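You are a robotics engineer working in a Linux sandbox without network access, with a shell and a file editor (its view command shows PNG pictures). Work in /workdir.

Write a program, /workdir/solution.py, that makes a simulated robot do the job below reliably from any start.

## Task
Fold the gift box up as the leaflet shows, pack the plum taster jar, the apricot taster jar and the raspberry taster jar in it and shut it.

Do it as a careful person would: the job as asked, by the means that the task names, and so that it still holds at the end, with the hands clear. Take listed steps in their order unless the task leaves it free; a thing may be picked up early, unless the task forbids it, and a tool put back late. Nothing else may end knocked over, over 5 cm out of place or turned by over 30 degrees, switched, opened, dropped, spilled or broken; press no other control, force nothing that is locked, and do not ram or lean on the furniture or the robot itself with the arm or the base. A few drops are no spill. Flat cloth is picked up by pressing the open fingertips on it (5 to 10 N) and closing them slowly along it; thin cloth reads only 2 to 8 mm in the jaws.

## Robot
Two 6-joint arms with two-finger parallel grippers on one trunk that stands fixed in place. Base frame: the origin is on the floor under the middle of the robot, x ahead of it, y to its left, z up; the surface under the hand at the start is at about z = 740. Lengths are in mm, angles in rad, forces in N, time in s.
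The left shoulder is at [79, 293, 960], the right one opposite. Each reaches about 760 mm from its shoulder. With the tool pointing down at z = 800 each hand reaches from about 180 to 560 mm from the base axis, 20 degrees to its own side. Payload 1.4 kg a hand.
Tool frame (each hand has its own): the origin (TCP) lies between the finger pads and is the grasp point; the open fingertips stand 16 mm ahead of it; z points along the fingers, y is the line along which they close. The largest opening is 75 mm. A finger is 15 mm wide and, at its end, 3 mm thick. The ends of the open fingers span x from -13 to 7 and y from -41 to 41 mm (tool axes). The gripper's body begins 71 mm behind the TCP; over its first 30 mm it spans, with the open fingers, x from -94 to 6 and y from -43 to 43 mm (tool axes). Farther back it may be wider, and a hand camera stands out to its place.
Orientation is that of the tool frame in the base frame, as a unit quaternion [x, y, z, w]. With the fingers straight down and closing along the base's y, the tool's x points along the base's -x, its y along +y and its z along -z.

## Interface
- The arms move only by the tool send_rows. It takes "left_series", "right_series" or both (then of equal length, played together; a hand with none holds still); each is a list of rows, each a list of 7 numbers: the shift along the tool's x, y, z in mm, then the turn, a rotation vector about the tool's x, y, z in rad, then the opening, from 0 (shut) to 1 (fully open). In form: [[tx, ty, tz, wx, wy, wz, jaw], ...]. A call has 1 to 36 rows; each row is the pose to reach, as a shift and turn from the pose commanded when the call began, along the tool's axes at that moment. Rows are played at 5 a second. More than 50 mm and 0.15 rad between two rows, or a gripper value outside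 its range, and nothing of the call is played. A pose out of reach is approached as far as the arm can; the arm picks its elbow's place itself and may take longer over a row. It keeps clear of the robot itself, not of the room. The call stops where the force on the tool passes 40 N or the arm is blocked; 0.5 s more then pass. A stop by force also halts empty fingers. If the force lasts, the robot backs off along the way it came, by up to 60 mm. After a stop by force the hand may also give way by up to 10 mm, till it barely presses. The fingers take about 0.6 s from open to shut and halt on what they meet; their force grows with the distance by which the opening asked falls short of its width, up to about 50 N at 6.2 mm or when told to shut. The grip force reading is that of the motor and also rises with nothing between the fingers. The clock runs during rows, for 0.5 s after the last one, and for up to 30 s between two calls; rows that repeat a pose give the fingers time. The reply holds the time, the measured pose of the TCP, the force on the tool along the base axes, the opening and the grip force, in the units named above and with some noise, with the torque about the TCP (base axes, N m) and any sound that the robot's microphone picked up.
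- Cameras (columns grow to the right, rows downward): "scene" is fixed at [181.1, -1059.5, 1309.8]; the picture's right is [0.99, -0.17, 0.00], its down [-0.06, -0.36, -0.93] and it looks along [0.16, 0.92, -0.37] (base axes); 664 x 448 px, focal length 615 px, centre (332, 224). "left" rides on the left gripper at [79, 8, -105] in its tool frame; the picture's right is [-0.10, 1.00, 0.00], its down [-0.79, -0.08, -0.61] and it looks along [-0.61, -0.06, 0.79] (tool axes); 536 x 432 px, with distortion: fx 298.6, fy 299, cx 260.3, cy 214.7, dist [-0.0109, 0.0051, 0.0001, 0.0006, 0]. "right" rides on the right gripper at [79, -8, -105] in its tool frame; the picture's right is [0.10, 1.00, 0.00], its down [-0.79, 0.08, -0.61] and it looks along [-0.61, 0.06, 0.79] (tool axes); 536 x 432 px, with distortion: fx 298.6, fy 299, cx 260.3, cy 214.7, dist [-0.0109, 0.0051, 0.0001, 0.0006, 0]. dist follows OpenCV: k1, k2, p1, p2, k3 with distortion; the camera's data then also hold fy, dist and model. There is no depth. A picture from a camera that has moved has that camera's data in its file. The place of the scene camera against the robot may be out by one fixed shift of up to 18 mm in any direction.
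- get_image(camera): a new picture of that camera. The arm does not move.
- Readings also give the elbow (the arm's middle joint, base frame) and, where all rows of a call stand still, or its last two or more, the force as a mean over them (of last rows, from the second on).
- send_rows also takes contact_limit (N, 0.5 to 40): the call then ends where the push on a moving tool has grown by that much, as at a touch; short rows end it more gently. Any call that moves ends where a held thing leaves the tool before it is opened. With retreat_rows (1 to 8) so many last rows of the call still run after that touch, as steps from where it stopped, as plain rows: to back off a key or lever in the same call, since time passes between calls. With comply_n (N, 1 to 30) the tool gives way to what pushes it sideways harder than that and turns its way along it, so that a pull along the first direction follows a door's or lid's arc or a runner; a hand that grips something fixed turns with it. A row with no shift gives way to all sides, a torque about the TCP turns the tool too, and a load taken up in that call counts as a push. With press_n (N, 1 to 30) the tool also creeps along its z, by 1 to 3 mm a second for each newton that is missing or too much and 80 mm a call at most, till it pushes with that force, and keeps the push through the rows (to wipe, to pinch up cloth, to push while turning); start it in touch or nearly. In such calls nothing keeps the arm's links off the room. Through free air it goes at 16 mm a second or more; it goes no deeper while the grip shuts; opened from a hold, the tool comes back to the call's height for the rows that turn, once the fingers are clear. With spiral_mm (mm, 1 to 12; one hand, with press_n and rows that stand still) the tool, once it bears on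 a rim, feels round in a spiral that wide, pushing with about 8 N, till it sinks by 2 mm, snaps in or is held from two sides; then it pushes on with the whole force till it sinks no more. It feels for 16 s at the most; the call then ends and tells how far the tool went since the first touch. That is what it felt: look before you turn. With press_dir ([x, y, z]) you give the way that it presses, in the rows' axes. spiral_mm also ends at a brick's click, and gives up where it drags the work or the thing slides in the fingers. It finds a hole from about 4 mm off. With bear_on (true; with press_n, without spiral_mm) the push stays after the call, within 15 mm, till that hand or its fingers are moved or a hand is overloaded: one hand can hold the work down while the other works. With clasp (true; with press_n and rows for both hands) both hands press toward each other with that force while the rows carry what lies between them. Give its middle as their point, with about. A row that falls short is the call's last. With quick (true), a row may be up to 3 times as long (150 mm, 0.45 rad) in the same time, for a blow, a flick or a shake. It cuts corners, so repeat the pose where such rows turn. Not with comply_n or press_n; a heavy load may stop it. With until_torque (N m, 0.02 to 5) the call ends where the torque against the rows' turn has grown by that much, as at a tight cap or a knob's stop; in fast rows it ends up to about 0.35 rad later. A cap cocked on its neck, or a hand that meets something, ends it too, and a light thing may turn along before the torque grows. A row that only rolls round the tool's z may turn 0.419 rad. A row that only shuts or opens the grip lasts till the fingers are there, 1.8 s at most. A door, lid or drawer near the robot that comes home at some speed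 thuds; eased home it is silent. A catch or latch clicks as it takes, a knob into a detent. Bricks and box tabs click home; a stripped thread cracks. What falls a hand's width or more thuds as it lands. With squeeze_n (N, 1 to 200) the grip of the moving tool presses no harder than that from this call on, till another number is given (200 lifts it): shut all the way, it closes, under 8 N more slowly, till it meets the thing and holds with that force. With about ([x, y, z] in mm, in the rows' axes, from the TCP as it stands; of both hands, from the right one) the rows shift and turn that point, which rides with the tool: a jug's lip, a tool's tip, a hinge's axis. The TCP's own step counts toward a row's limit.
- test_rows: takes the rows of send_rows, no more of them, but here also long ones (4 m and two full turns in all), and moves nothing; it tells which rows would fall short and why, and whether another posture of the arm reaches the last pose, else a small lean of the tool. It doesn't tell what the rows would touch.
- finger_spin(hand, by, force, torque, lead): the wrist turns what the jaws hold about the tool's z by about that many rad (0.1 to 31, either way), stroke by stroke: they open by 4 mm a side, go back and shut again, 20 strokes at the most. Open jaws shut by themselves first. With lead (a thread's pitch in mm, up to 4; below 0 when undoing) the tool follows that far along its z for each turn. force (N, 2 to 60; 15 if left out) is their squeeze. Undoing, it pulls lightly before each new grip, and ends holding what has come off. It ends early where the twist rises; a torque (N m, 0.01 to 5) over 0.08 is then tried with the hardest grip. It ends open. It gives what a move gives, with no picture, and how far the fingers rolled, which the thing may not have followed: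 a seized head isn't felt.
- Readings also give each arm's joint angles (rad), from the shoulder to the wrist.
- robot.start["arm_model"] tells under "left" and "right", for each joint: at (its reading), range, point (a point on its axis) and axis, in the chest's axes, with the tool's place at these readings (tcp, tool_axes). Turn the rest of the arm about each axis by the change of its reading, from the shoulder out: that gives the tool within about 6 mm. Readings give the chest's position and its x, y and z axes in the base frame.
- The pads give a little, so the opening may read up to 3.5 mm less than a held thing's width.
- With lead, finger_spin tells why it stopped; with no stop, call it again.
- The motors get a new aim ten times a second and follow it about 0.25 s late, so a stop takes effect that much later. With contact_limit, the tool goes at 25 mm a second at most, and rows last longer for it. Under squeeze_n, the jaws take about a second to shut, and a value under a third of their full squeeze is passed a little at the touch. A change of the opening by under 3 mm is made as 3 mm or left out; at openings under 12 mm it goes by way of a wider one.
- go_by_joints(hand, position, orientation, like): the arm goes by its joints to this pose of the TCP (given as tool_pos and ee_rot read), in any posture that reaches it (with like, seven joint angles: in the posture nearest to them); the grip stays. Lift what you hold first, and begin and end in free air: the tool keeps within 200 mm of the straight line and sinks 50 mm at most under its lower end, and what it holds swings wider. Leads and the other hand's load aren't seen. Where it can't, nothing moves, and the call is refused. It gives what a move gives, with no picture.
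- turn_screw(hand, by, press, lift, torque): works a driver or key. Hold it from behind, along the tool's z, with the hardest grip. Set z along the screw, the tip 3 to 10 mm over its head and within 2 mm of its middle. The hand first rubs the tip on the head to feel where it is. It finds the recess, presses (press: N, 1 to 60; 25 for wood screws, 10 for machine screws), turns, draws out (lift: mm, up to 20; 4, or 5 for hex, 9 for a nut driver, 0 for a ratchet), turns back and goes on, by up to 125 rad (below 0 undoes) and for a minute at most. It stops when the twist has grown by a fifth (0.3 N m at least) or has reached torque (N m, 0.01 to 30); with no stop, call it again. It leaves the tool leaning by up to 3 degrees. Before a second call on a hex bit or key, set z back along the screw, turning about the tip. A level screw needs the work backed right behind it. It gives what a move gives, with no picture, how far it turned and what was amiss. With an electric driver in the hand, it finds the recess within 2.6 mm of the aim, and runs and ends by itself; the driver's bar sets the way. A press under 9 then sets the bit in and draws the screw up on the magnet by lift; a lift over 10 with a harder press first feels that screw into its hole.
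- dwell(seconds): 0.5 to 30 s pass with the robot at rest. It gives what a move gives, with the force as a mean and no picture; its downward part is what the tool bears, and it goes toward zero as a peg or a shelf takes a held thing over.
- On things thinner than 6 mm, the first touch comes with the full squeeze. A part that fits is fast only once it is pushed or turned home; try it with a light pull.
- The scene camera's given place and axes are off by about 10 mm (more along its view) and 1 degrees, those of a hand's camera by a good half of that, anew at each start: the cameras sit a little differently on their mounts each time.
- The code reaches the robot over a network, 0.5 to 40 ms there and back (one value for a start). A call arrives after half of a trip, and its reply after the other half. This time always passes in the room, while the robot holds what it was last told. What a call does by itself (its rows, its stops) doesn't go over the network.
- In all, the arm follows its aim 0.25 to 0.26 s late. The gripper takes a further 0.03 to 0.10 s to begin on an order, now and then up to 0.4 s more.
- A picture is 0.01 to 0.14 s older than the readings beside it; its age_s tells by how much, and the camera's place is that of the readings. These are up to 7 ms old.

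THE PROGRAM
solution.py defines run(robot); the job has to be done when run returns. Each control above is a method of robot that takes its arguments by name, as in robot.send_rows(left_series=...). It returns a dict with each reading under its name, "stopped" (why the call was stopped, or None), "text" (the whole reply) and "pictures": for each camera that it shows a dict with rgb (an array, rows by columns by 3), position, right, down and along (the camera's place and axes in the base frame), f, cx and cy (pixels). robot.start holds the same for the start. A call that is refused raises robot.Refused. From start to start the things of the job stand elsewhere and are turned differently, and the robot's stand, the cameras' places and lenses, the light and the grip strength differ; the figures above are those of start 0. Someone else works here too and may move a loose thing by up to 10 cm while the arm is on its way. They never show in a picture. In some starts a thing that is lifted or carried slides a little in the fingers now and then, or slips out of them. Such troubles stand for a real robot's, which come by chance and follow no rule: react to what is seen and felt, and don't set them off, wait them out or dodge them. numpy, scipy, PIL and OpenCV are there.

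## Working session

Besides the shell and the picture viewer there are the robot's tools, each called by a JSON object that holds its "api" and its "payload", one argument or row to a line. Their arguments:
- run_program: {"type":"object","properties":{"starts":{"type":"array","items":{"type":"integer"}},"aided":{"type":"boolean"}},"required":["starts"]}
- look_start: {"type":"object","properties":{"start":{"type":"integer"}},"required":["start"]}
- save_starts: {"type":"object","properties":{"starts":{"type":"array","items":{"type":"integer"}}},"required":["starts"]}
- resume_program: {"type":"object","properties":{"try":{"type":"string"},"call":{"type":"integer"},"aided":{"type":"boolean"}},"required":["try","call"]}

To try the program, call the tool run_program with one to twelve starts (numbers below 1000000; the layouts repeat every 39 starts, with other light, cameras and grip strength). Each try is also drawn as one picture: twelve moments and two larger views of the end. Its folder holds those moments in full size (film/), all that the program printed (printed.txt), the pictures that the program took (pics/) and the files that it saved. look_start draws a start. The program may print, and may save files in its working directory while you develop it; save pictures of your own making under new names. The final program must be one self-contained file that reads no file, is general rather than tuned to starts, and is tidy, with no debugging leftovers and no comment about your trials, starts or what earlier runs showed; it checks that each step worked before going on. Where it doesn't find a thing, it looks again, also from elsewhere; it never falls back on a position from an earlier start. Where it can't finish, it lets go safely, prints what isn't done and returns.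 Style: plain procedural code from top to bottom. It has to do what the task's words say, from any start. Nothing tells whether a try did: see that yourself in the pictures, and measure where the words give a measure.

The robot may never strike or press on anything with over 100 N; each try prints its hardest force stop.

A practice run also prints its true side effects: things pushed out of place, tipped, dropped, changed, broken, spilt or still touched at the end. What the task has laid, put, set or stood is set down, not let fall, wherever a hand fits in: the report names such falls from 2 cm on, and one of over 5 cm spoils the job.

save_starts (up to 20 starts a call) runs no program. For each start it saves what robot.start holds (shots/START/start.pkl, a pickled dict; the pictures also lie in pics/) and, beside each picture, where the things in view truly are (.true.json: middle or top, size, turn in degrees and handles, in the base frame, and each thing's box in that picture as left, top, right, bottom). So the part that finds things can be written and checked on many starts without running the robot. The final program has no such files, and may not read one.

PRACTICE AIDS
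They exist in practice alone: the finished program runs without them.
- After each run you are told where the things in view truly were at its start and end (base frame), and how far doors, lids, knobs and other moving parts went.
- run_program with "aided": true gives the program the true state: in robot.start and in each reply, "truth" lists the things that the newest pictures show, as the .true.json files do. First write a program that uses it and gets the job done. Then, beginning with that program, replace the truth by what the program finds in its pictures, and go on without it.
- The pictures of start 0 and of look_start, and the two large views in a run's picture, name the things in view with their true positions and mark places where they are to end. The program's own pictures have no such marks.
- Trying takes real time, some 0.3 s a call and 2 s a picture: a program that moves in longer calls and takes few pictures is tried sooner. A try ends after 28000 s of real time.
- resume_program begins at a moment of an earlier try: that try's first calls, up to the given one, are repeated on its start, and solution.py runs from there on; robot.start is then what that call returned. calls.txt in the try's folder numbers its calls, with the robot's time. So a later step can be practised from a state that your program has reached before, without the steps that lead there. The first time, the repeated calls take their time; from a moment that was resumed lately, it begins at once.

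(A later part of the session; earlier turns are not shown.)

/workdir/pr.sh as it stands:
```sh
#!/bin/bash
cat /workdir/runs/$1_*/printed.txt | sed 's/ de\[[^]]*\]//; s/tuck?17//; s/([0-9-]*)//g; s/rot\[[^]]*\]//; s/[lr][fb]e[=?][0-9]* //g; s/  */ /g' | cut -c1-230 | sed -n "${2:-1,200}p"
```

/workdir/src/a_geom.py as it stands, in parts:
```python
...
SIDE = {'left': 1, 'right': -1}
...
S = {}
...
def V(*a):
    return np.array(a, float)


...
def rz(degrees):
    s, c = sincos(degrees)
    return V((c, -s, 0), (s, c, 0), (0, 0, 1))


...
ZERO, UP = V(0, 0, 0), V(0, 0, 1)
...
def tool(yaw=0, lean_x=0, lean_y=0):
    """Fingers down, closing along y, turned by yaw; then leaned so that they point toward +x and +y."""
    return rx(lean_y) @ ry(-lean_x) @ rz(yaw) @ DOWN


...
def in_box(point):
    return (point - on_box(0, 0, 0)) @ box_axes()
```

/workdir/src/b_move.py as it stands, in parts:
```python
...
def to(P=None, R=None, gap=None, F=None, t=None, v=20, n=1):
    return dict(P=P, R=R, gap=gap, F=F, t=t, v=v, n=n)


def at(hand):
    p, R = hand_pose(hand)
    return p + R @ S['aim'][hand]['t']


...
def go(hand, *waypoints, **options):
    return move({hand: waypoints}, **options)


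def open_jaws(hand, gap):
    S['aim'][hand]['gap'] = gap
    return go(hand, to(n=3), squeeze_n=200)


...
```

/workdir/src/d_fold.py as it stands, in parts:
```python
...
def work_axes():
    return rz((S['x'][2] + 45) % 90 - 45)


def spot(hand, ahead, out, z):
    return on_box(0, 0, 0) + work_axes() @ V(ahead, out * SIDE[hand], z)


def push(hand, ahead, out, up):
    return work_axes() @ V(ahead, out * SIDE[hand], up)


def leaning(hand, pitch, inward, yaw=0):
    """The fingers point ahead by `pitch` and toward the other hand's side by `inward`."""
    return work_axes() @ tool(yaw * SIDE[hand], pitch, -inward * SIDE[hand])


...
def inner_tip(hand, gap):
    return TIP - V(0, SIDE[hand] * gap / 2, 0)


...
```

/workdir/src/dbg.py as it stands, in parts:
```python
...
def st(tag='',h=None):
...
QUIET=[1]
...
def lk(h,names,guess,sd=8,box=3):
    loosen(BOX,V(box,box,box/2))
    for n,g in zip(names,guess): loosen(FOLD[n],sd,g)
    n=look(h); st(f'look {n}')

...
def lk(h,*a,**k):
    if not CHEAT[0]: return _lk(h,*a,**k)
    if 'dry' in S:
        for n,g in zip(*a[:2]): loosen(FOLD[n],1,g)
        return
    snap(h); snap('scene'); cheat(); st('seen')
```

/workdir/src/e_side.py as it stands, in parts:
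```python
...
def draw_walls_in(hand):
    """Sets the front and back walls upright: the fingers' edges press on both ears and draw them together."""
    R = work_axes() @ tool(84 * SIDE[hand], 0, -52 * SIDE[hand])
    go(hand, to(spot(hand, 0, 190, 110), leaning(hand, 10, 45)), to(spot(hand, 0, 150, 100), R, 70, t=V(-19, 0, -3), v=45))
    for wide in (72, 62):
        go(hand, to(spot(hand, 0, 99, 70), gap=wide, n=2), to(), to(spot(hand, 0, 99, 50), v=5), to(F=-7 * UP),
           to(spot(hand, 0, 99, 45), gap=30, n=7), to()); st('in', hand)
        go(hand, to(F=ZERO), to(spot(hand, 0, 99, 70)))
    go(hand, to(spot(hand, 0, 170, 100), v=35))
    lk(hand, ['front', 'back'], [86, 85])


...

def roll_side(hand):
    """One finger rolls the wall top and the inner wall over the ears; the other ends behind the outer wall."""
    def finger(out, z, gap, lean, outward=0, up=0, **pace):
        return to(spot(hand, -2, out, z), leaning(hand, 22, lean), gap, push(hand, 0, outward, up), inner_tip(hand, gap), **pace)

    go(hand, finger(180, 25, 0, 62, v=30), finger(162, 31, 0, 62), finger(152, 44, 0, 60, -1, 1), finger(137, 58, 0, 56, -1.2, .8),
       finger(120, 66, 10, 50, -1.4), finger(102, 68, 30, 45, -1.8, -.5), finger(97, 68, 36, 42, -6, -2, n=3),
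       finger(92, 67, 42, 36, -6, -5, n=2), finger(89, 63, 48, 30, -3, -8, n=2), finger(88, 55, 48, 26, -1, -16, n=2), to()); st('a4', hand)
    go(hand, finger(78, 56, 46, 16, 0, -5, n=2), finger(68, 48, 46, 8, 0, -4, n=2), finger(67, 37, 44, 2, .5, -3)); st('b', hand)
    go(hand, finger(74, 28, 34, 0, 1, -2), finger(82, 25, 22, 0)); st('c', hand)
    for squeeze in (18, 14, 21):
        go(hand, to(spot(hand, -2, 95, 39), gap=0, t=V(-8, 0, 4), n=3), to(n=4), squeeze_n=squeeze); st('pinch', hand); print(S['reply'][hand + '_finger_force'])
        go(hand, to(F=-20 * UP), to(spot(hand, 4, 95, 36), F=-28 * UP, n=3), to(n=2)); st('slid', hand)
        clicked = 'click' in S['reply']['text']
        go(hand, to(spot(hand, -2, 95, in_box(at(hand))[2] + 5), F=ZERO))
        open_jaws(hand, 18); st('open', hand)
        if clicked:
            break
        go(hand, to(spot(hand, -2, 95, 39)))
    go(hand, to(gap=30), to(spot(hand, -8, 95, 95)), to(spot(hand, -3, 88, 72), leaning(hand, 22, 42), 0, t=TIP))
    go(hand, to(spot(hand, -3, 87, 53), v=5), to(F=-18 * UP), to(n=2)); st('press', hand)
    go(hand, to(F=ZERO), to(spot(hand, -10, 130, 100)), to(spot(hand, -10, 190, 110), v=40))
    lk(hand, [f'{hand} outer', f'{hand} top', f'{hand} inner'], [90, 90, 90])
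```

```bash
cd /workdir
python3 - <<'E'
s=open('/workdir/src/e_side.py').read()
s=s.replace("R = work_axes() @ tool(84 * SIDE[hand], 0, -52 * SIDE[hand])","R = work_axes() @ rz(-5 * SIDE[hand]) @ tool(90 * SIDE[hand], 0, -52 * SIDE[hand])")
s=s[:s.index('def roll_side')]+'''def roll_side(hand):
    """One finger rolls the wall top and the inner wall over the ears; the other ends behind the outer wall."""
    def finger(out, z, gap, lean, outward=0, up=0, **pace):
        return to(spot(hand, -2, out, z), leaning(hand, 22, lean), gap, push(hand, 0, outward, up), inner_tip(hand, gap), **pace)

    go(hand, finger(180, 25, 0, 62, v=30), finger(162, 31, 0, 62), finger(152, 44, 0, 60, -1, 1), finger(137, 58, 10, 58, -1.2, .8),
       finger(120, 66, 20, 58, -1.4), finger(102, 68, 30, 58, -1.8, -.5), finger(97, 68, 32, 58, -6, -2, n=3),
       finger(91, 66, 32, 58, -6, -5, n=2), finger(87, 61, 32, 58, -4, -9, n=2))
    clicked = False
    for shut in (7.6, 8.2, 7.2, 7.8, None):
        go(hand, finger(83, 53, 32, 58, -3, -20, n=3), to(n=3)); st('ridge', hand)
        if clicked or 'click' in S['reply']['text'] or not shut:
            break
        go(hand, finger(82, 53, 34, 50, -2, -7), finger(76, 50, 36, 36, -1, -5), finger(70, 43, 38, 20, 0, -4), finger(69, 34, 38, 8, .5, -3)); st('b', hand)
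        go(hand, finger(75, 27, 30, 0, 1, -2), finger(82, 25, 20, 0)); st('c', hand)
        go(hand, to(spot(hand, -2, 95, 39), gap=shut, t=V(-8, 0, 4)), to(n=4)); st('pinch', hand); print(S['reply'][hand + '_finger_force'])
        go(hand, to(F=-18 * UP), to(spot(hand, 4, 95, 36), F=-27 * UP, n=3), to(n=2)); st('slid', hand)
        clicked = 'click' in S['reply']['text']
        go(hand, to(spot(hand, -2, 95, in_box(at(hand))[2] + 5), F=ZERO))
        open_jaws(hand, 17); st('open', hand)
        go(hand, finger(84, 36, 17, 4, -1.5), finger(82, 48, 22, 28, -2), finger(82, 58, 32, 58, -2.5)); st('back', hand)
    go(hand, to(F=ZERO), to(spot(hand, -10, 115, 95)), to(spot(hand, -10, 190, 110), v=40))
    lk(hand, [f'{hand} outer', f'{hand} top', f'{hand} inner'], [90, 90, 90])
'''
open('/workdir/src/e_side.py','w').write(s)
E
./mk2 d_fold e_side dbg sta x9; python3 dry2.py 10 427 -28 -92 -c | grep '!!\|lid\|w:\|table\|front\|back'
```

```text
(no output)
```

```bash
cd /workdir; ls; wc -l src/*.py
```

```text
__pycache__
belief.sh
dev
dry.py
dry2.py
ident.pkl
m0.png
m12.png
m24.png
m36.png
mk
mk2
mont.py
pics
pr.sh
runs
shots
solution.py
src
start0
state.sh
summ.py
t.png
   242 src/a_geom.py
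   116 src/b_move.py
     1 src/bel.py
   205 src/c_see.py
   132 src/d_fold.py
   121 src/dbg.py
    83 src/e_side.py
     8 src/prim.py
     1 src/sta.py
    31 src/x1.py
    22 src/x2.py
     4 src/x3.py
    13 src/x4.py
    16 src/x5.py
    11 src/x6.py
     8 src/x7.py
    10 src/x8.py
     9 src/x9.py
  1033 total
```

```bash
cd /workdir; cat src/a_geom.py src/b_move.py
```

```text
import re

import cv2
import numpy as np
from scipy.spatial.transform import Rotation

HANDS = ('left', 'right')
SIDE = {'left': 1, 'right': -1}
OTHER = {'left': 'right', 'right': 'left'}
TABLE = 740.0
S = {}


# ---------------------------------------------------------------- geometry

def V(*a):
    return np.array(a, float)


def unit(v):
    return v / np.maximum(np.linalg.norm(v, axis=-1, keepdims=True), 1e-9)


def norm(v):
    return float(np.linalg.norm(v))


def sincos(degrees):
    return np.sin(np.radians(degrees)), np.cos(np.radians(degrees))


def wrap(degrees):
    return (degrees + 180) % 360 - 180


def rx(degrees):
    s, c = sincos(degrees)
    return V((1, 0, 0), (0, c, -s), (0, s, c))


def ry(degrees):
    s, c = sincos(degrees)
    return V((c, 0, s), (0, 1, 0), (-s, 0, c))


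def rz(degrees):
    s, c = sincos(degrees)
    return V((c, -s, 0), (s, c, 0), (0, 0, 1))


def turn(vector):
    return cv2.Rodrigues(np.array(vector, float))[0]


def turn_vector(R):
    return Rotation.from_matrix(R).as_rotvec()


ZERO, UP = V(0, 0, 0), V(0, 0, 1)
DOWN = np.diag([-1., 1, -1])


def tool(yaw=0, lean_x=0, lean_y=0):
    """Fingers down, closing along y, turned by yaw; then leaned so that they point toward +x and +y."""
    return rx(lean_y) @ ry(-lean_x) @ rz(yaw) @ DOWN


# ---------------------------------------------------------------- the arms

Q_MIN = V(-2.5, -1.53, 0.55, -1.535, -1.535, -2.059)
Q_MAX = V(2.5, 2.05, 3.054, 1.535, 1.535, 2.059)
STIFFNESS = V(72, 72, 72, 9.6, 9.7, 10)
FRICTION_LAG = V(4, 10, 8, 4, 5, 5) / 1000


def shoulder(hand):
    return V(60, 300 * SIDE[hand], 960)


def chain(hand, q):
    """Tool position and axes, and the joints' places and axes."""
    a = np.degrees(q)
    R1 = rz(a[0])
    R2 = R1 @ ry(a[1])
    R3 = R2 @ ry(a[2] - 90)
    R4 = R3 @ ry(a[3] - 90)
    R5 = R4 @ rx(a[4])
    R6 = R5 @ rz(a[5])
    places = np.cumsum([shoulder(hand), R1 @ [20, 0, 0], R2 @ [0, 0, 264], R3 @ [245, 0, 60],
                        R4 @ [0, 0, -74], ZERO], axis=0)
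    axes = V(R1[:, 2], R1[:, 1], R1[:, 1], R1[:, 1], R4[:, 0], R5[:, 2])
    return places[-1] + R6 @ [-44, 0, -166.3], R6 @ DOWN, places, axes


def jacobian(hand, q, point):
    places, axes = chain(hand, q)[2:]
    return np.cross(axes, point - places).T


def joints_for(hand, p, R):
    """Joint angles for a tool pose; a pose too far away gives the stretched arm."""
    w = p + R @ [-44, 0, -166.3] - shoulder(hand)
    q1 = np.arctan2(w[1], w[0])
    M = rz(-np.degrees(q1)) @ R @ DOWN
    pitch = np.arctan2(M[0, 2], M[2, 2])
    u, v = np.hypot(w[0], w[1]) - 20 + 74 * np.sin(pitch), w[2] + 74 * np.cos(pitch)
    fore = np.hypot(245, 60)
    bend = np.arccos(np.clip((u * u + v * v - 264 ** 2 - fore ** 2) / (2 * 264 * fore), -1, 1))
    q2 = np.arctan2(u, v) - np.arctan2(fore * np.sin(bend), 264 + fore * np.cos(bend))
    q3 = bend + np.arctan2(60, 245)
    return V(q1, q2, q3, pitch + np.pi - q2 - q3, -np.arcsin(np.clip(M[1, 2], -1, 1)), np.arctan2(M[1, 0], M[1, 1]))


def read_pose(hand):
    reply = S['reply']
    return V(*reply[hand + '_tool_pos']), Rotation.from_quat(reply[hand + '_ee_rot']).as_matrix()


def opening(hand):
    return S['reply'][hand + '_opening']


# ---------------------------------------------------------------- the blank

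def mirrored(half):
    return half + [(-x, y) for x, y in half[::-1]]


def make_panels():
    """name: (parent, a point of its crease, the way it extends from there, outline on the flat blank)."""
    notch = [(10.2 * np.cos(a), -108.7 + 10.2 * np.sin(a)) for a in np.radians([75, 45, 20, 0])]
    tuck = [(83.8, 213.7), (83.2, 243), (81.3, 250), (76.5, 257.5), (70, 262), (62, 264)]
    ear = [(94.9, 57.5), (141.5, 57.5), (145.3, 61.3), (145.3, 91.3), (121, 105.5), (94.9, 107.5)]
    wing = [(87.1, 112), (95, 113.3), (102, 116.5), (110, 122.3), (117, 129.5), (126, 142), (133.5, 155.5),
            (133.5, 191.8), (87.1, 208)]
    panels = {'base': (None, (0, 0), (0, 0), mirrored([(98.3, -54), (98.3, 54)])),
              'front': ('base', (0, -54), (0, -1), mirrored(notch + [(94.9, -108.7), (94.9, -54)])),
              'back': ('base', (0, 54), (0, 1), mirrored([(94.9, 54), (94.9, 109)])),
              'lid': ('back', (0, 109), (0, 1), mirrored([(87.1, 109), (87.1, 213.7)])),
              'tuck': ('lid', (0, 213.7), (0, 1), mirrored(tuck))}
    for s, side in ((-1, 'left '), (1, 'right ')):
        for name, parent, crease, outline in [
                ('front ear', 'front', 94.9, [(x, -y) for x, y in ear[::-1]]),
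                ('back ear', 'back', 94.9, ear),
                ('wing', 'lid', 87.1, wing),
                ('outer', 'base', 98.3, [(98.3, -55.3), (153.3, -55.3), (153.3, 55.3), (98.3, 55.3)]),
                ('top', side + 'outer', 153.3, [(153.3, -52), (160.1, -52), (160.1, 52), (153.3, 52)]),
                ('inner', side + 'top', 160.1, [(160.1, -52), (213.2, -48.8), (213.2, 48.8), (160.1, 52)])]:
            panels[side + name] = (parent, (s * crease, 0), (s, 0), [(s * x, y) for x, y in outline[::s]])
    return panels


def along(points, step):
    """Evenly spaced points on a polyline, with their tangents."""
    P, T = [], []
        n = max(1, round(norm(b - a) / step))
        P += [a + (b - a) * (i + .5) / n for i in range(n)]
        T += [unit(b - a)] * n
    return np.array(P), np.array(T)


PANELS = make_panels()
CREASES = list(PANELS)[1:]
OUTLINES = {name: V(*[(x, y, 0) for x, y in panel[3] + panel[3][:1]]) for name, panel in PANELS.items()}
RIMS = {name: along(outline, 5) for name, outline in OUTLINES.items()}


def folded(angles):
    """Turn and shift of every panel, from the flat blank to the box with these crease angles."""
    frames = {'base': (np.eye(3), ZERO)}
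    for name, angle in zip(CREASES, np.radians(angles)):
        parent, (x, y), (dx, dy), _ = PANELS[name]
        R, t = frames[parent]
        M, pivot = turn((dy * angle, -dx * angle, 0)), V(x, y, 1.5)
        frames[name] = (R @ M, t + R @ (pivot - M @ pivot))
    return frames


# ---------------------------------------------------------------- what is believed
# One Gaussian belief holds the box's pose (x, y, yaw), its crease angles, the error of the scene camera's
# pose and, for each arm, its joint offsets, the error of its mount, of its camera's aim and the joints' play.

BOX = np.arange(3)
FOLD = {name: 3 + i for i, name in enumerate(CREASES)}
FOLDS = np.arange(3, 19)
ERRORS = {'scene': np.arange(19, 25), 'left': np.arange(25, 46), 'right': np.arange(46, 67)}
PLAY = V(5, 2, 2, 2, 3, 2) / 1000


def first_belief():
    root = np.zeros((67, 67))
    root[BOX, BOX] = 20, 20, 4
    root[FOLDS, FOLDS] = .3
    root[ERRORS['scene'], ERRORS['scene']] = [12] * 3 + [.015] * 3
    for hand in HANDS:
        e, home = ERRORS[hand], V(330, 200 * SIDE[hand], 900)
        root[e, e] = np.r_[.012, .015, .015, .045, .045, .045, [6] * 3, [.008] * 3, [.012] * 3, PLAY]
        root[np.ix_(e[6:9], e[:6])] = -jacobian(hand, joints_for(hand, home, DOWN), home) @ root[np.ix_(e[:6], e[:6])]
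    S['x'], S['cov'] = np.zeros(67), root @ root.T


def loosen(index, spread, value=None):
    """Widens the belief about these values; with a value it forgets the old ones."""
    if value is not None:
        S['x'][index] = value
        S['cov'][index, :] = 0
        S['cov'][:, index] = 0
    S['cov'][index, index] += np.square(spread)


def true_pose(hand, q, x):
    e = x[ERRORS[hand]]
    p, R = chain(hand, q + e[:6] + e[15:])[:2]
    M = turn(e[9:12])
    return shoulder(hand) + e[6:9] + M @ (p - shoulder(hand)), M @ R


def joints_to_read(hand, p, R):
    e = S['x'][ERRORS[hand]]
    M = turn(e[9:12]).T
    return joints_for(hand, shoulder(hand) + M @ (p - shoulder(hand) - e[6:9]), M @ R) - e[:6] - e[15:]


def hand_pose(hand):
    return true_pose(hand, joints_for(hand, *read_pose(hand)), S['x'])


def fold(name):
    return S['x'][FOLD[name]]


def box_axes():
    return rz(S['x'][2])


def on_box(x, y, z):
    return V(S['x'][0], S['x'][1], TABLE) + box_axes() @ V(x, y, z)


def in_box(point):
    return (point - on_box(0, 0, 0)) @ box_axes()


# ---------------------------------------------------------------- moving
# A waypoint puts the tool's point t at P with the axes R and the jaws' gap, and pushes there with the force F.
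# What it leaves out stays as it is. v is the longest step per row and n the least number of rows.

TIP = V(-2, 0, 16)


def to(P=None, R=None, gap=None, F=None, t=None, v=20, n=1):
    return dict(P=P, R=R, gap=gap, F=F, t=t, v=v, n=n)


def at(hand):
    p, R = hand_pose(hand)
    return p + R @ S['aim'][hand]['t']


def take_up_readings(hand):
    """Makes the hand's present pose its aim, as the robot does after a stop."""
    p, R = hand_pose(hand)
    S['sent'][hand] = read_pose(hand)
    S['lag'][hand] = np.zeros(6)
    S['aim'][hand].update(P=p + R @ S['aim'][hand]['t'], R=R, F=ZERO)


def steps(start, waypoints):
    a, out = dict(start), []
    for w in waypoints:
        if w['t'] is not None:
            a.update(P=a['P'] + a['R'] @ (w['t'] - a['t']), t=w['t'])
        b = {key: a[key] if w[key] is None else w[key] for key in a}
        spin = turn_vector(a['R'].T @ b['R'])
        n = int(np.ceil(max(w['n'], norm(b['P'] - a['P']) / w['v'], norm(spin) / .12, norm(b['F'] - a['F']) / 4) - 1e-6))
        for u in np.arange(1, n + 1) / n:
            out.append({key: a[key] + (b[key] - a[key]) * u for key in ('P', 'gap', 'F', 't')})
            out[-1]['R'] = a['R'] @ turn(spin * u)
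        a = b
    return out


def step_joints(hand, step):
    return joints_to_read(hand, step['P'] - step['R'] @ step['t'], step['R'])


def slack(hand, P, R, t=TIP):
    """How far the joints stay from their limits in this pose (rad)."""
    q = step_joints(hand, dict(P=P, R=R, t=t))
    return min((q - Q_MIN).min(), (Q_MAX - q).min())


def commands(hand, waypoints):
    """The poses to command so that the soft, sticky joints follow the waypoints and press as asked."""
    before, (p0, R0), out = step_joints(hand, S['aim'][hand]), S['sent'][hand], []
    for step in steps(S['aim'][hand], waypoints):
        q = step_joints(hand, step)
        S['lag'][hand] = np.clip(S['lag'][hand] + 3 * (q - before), -FRICTION_LAG, FRICTION_LAG)
        give = jacobian(hand, q, step['P']).T @ step['F'] / 1000 / STIFFNESS
        p, R = chain(hand, np.clip(q + S['lag'][hand] + give, Q_MIN, Q_MAX))[:2]
        spin = turn_vector(R0.T @ R)
        n = int(max(norm(p - p0) / 48, norm(spin) / .145)) + 1
        out += [(p0 + (p - p0) * u, R0 @ turn(spin * u), step['gap']) for u in np.arange(1, n + 1) / n]
        before, p0, R0, S['aim'][hand] = q, p, R, step
    return out


def move(plans, **options):
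    """Plays {hand: waypoints}; tells whether the move ran to its end."""
    paths = {hand: commands(hand, waypoints) for hand, waypoints in plans.items()}
    count, first = max(len(path) for path in paths.values()), 0
    while first < count:
        series, last = {}, min(first + 36, count)
        for hand, path in paths.items():
            p0, R0 = S['sent'][hand]
            series[hand + '_series'] = [[*map(float, (p - p0) @ R0), *map(float, turn_vector(R0.T @ R)), float(gap / 75)]
                                        for p, R, gap in (path[min(i, len(path) - 1)] for i in range(first, last))]
        S['reply'] = S['robot'].send_rows(**series, **options)
        short = ' '.join(text for key, text in S['reply'].items() if 'out of reach' in key)
        first = first + int(re.search(r'row (\d+)', short)[1]) if short else last
        for hand, path in paths.items():
            S['sent'][hand] = path[min(first, len(path)) - 1][:2]
        if S['reply']['stopped'] or short and 'short by 0.0 mm' not in short:
            for hand in HANDS if S['reply']['stopped'] else paths:
                take_up_readings(hand)
            return False
    return True


def go(hand, *waypoints, **options):
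    return move({hand: waypoints}, **options)


def open_jaws(hand, gap):
    S['aim'][hand]['gap'] = gap
    return go(hand, to(n=3), squeeze_n=200)


def swing(hand, P, R):
    """Goes by the joints through free air, which also sets the commanded pose exactly."""
    aim = dict(S['aim'][hand], P=P, R=R, F=ZERO, t=TIP)
    p, R = chain(hand, step_joints(hand, aim))[:2]
    S['reply'] = S['robot'].go_by_joints(hand=hand, position=p.tolist(), orientation=Rotation.from_matrix(R).as_quat().tolist())
    S['aim'][hand], S['sent'][hand], S['lag'][hand] = aim, (p, R), np.zeros(6)


def rest(hand, gap=None):
    return to(V(270, 320 * SIDE[hand], 930), DOWN, gap, ZERO, TIP, v=45)


def wake(robot):
    S.update(robot=robot, reply=robot.start, sent={}, lag={}, mount={},
             aim={hand: dict(gap=75., t=TIP) for hand in HANDS})
    first_belief()
    for hand in HANDS:
        take_up_readings(hand)
        S['mount'][hand] = fit_mount(robot.start['pictures'][hand], *read_pose(hand), opening(hand))
```

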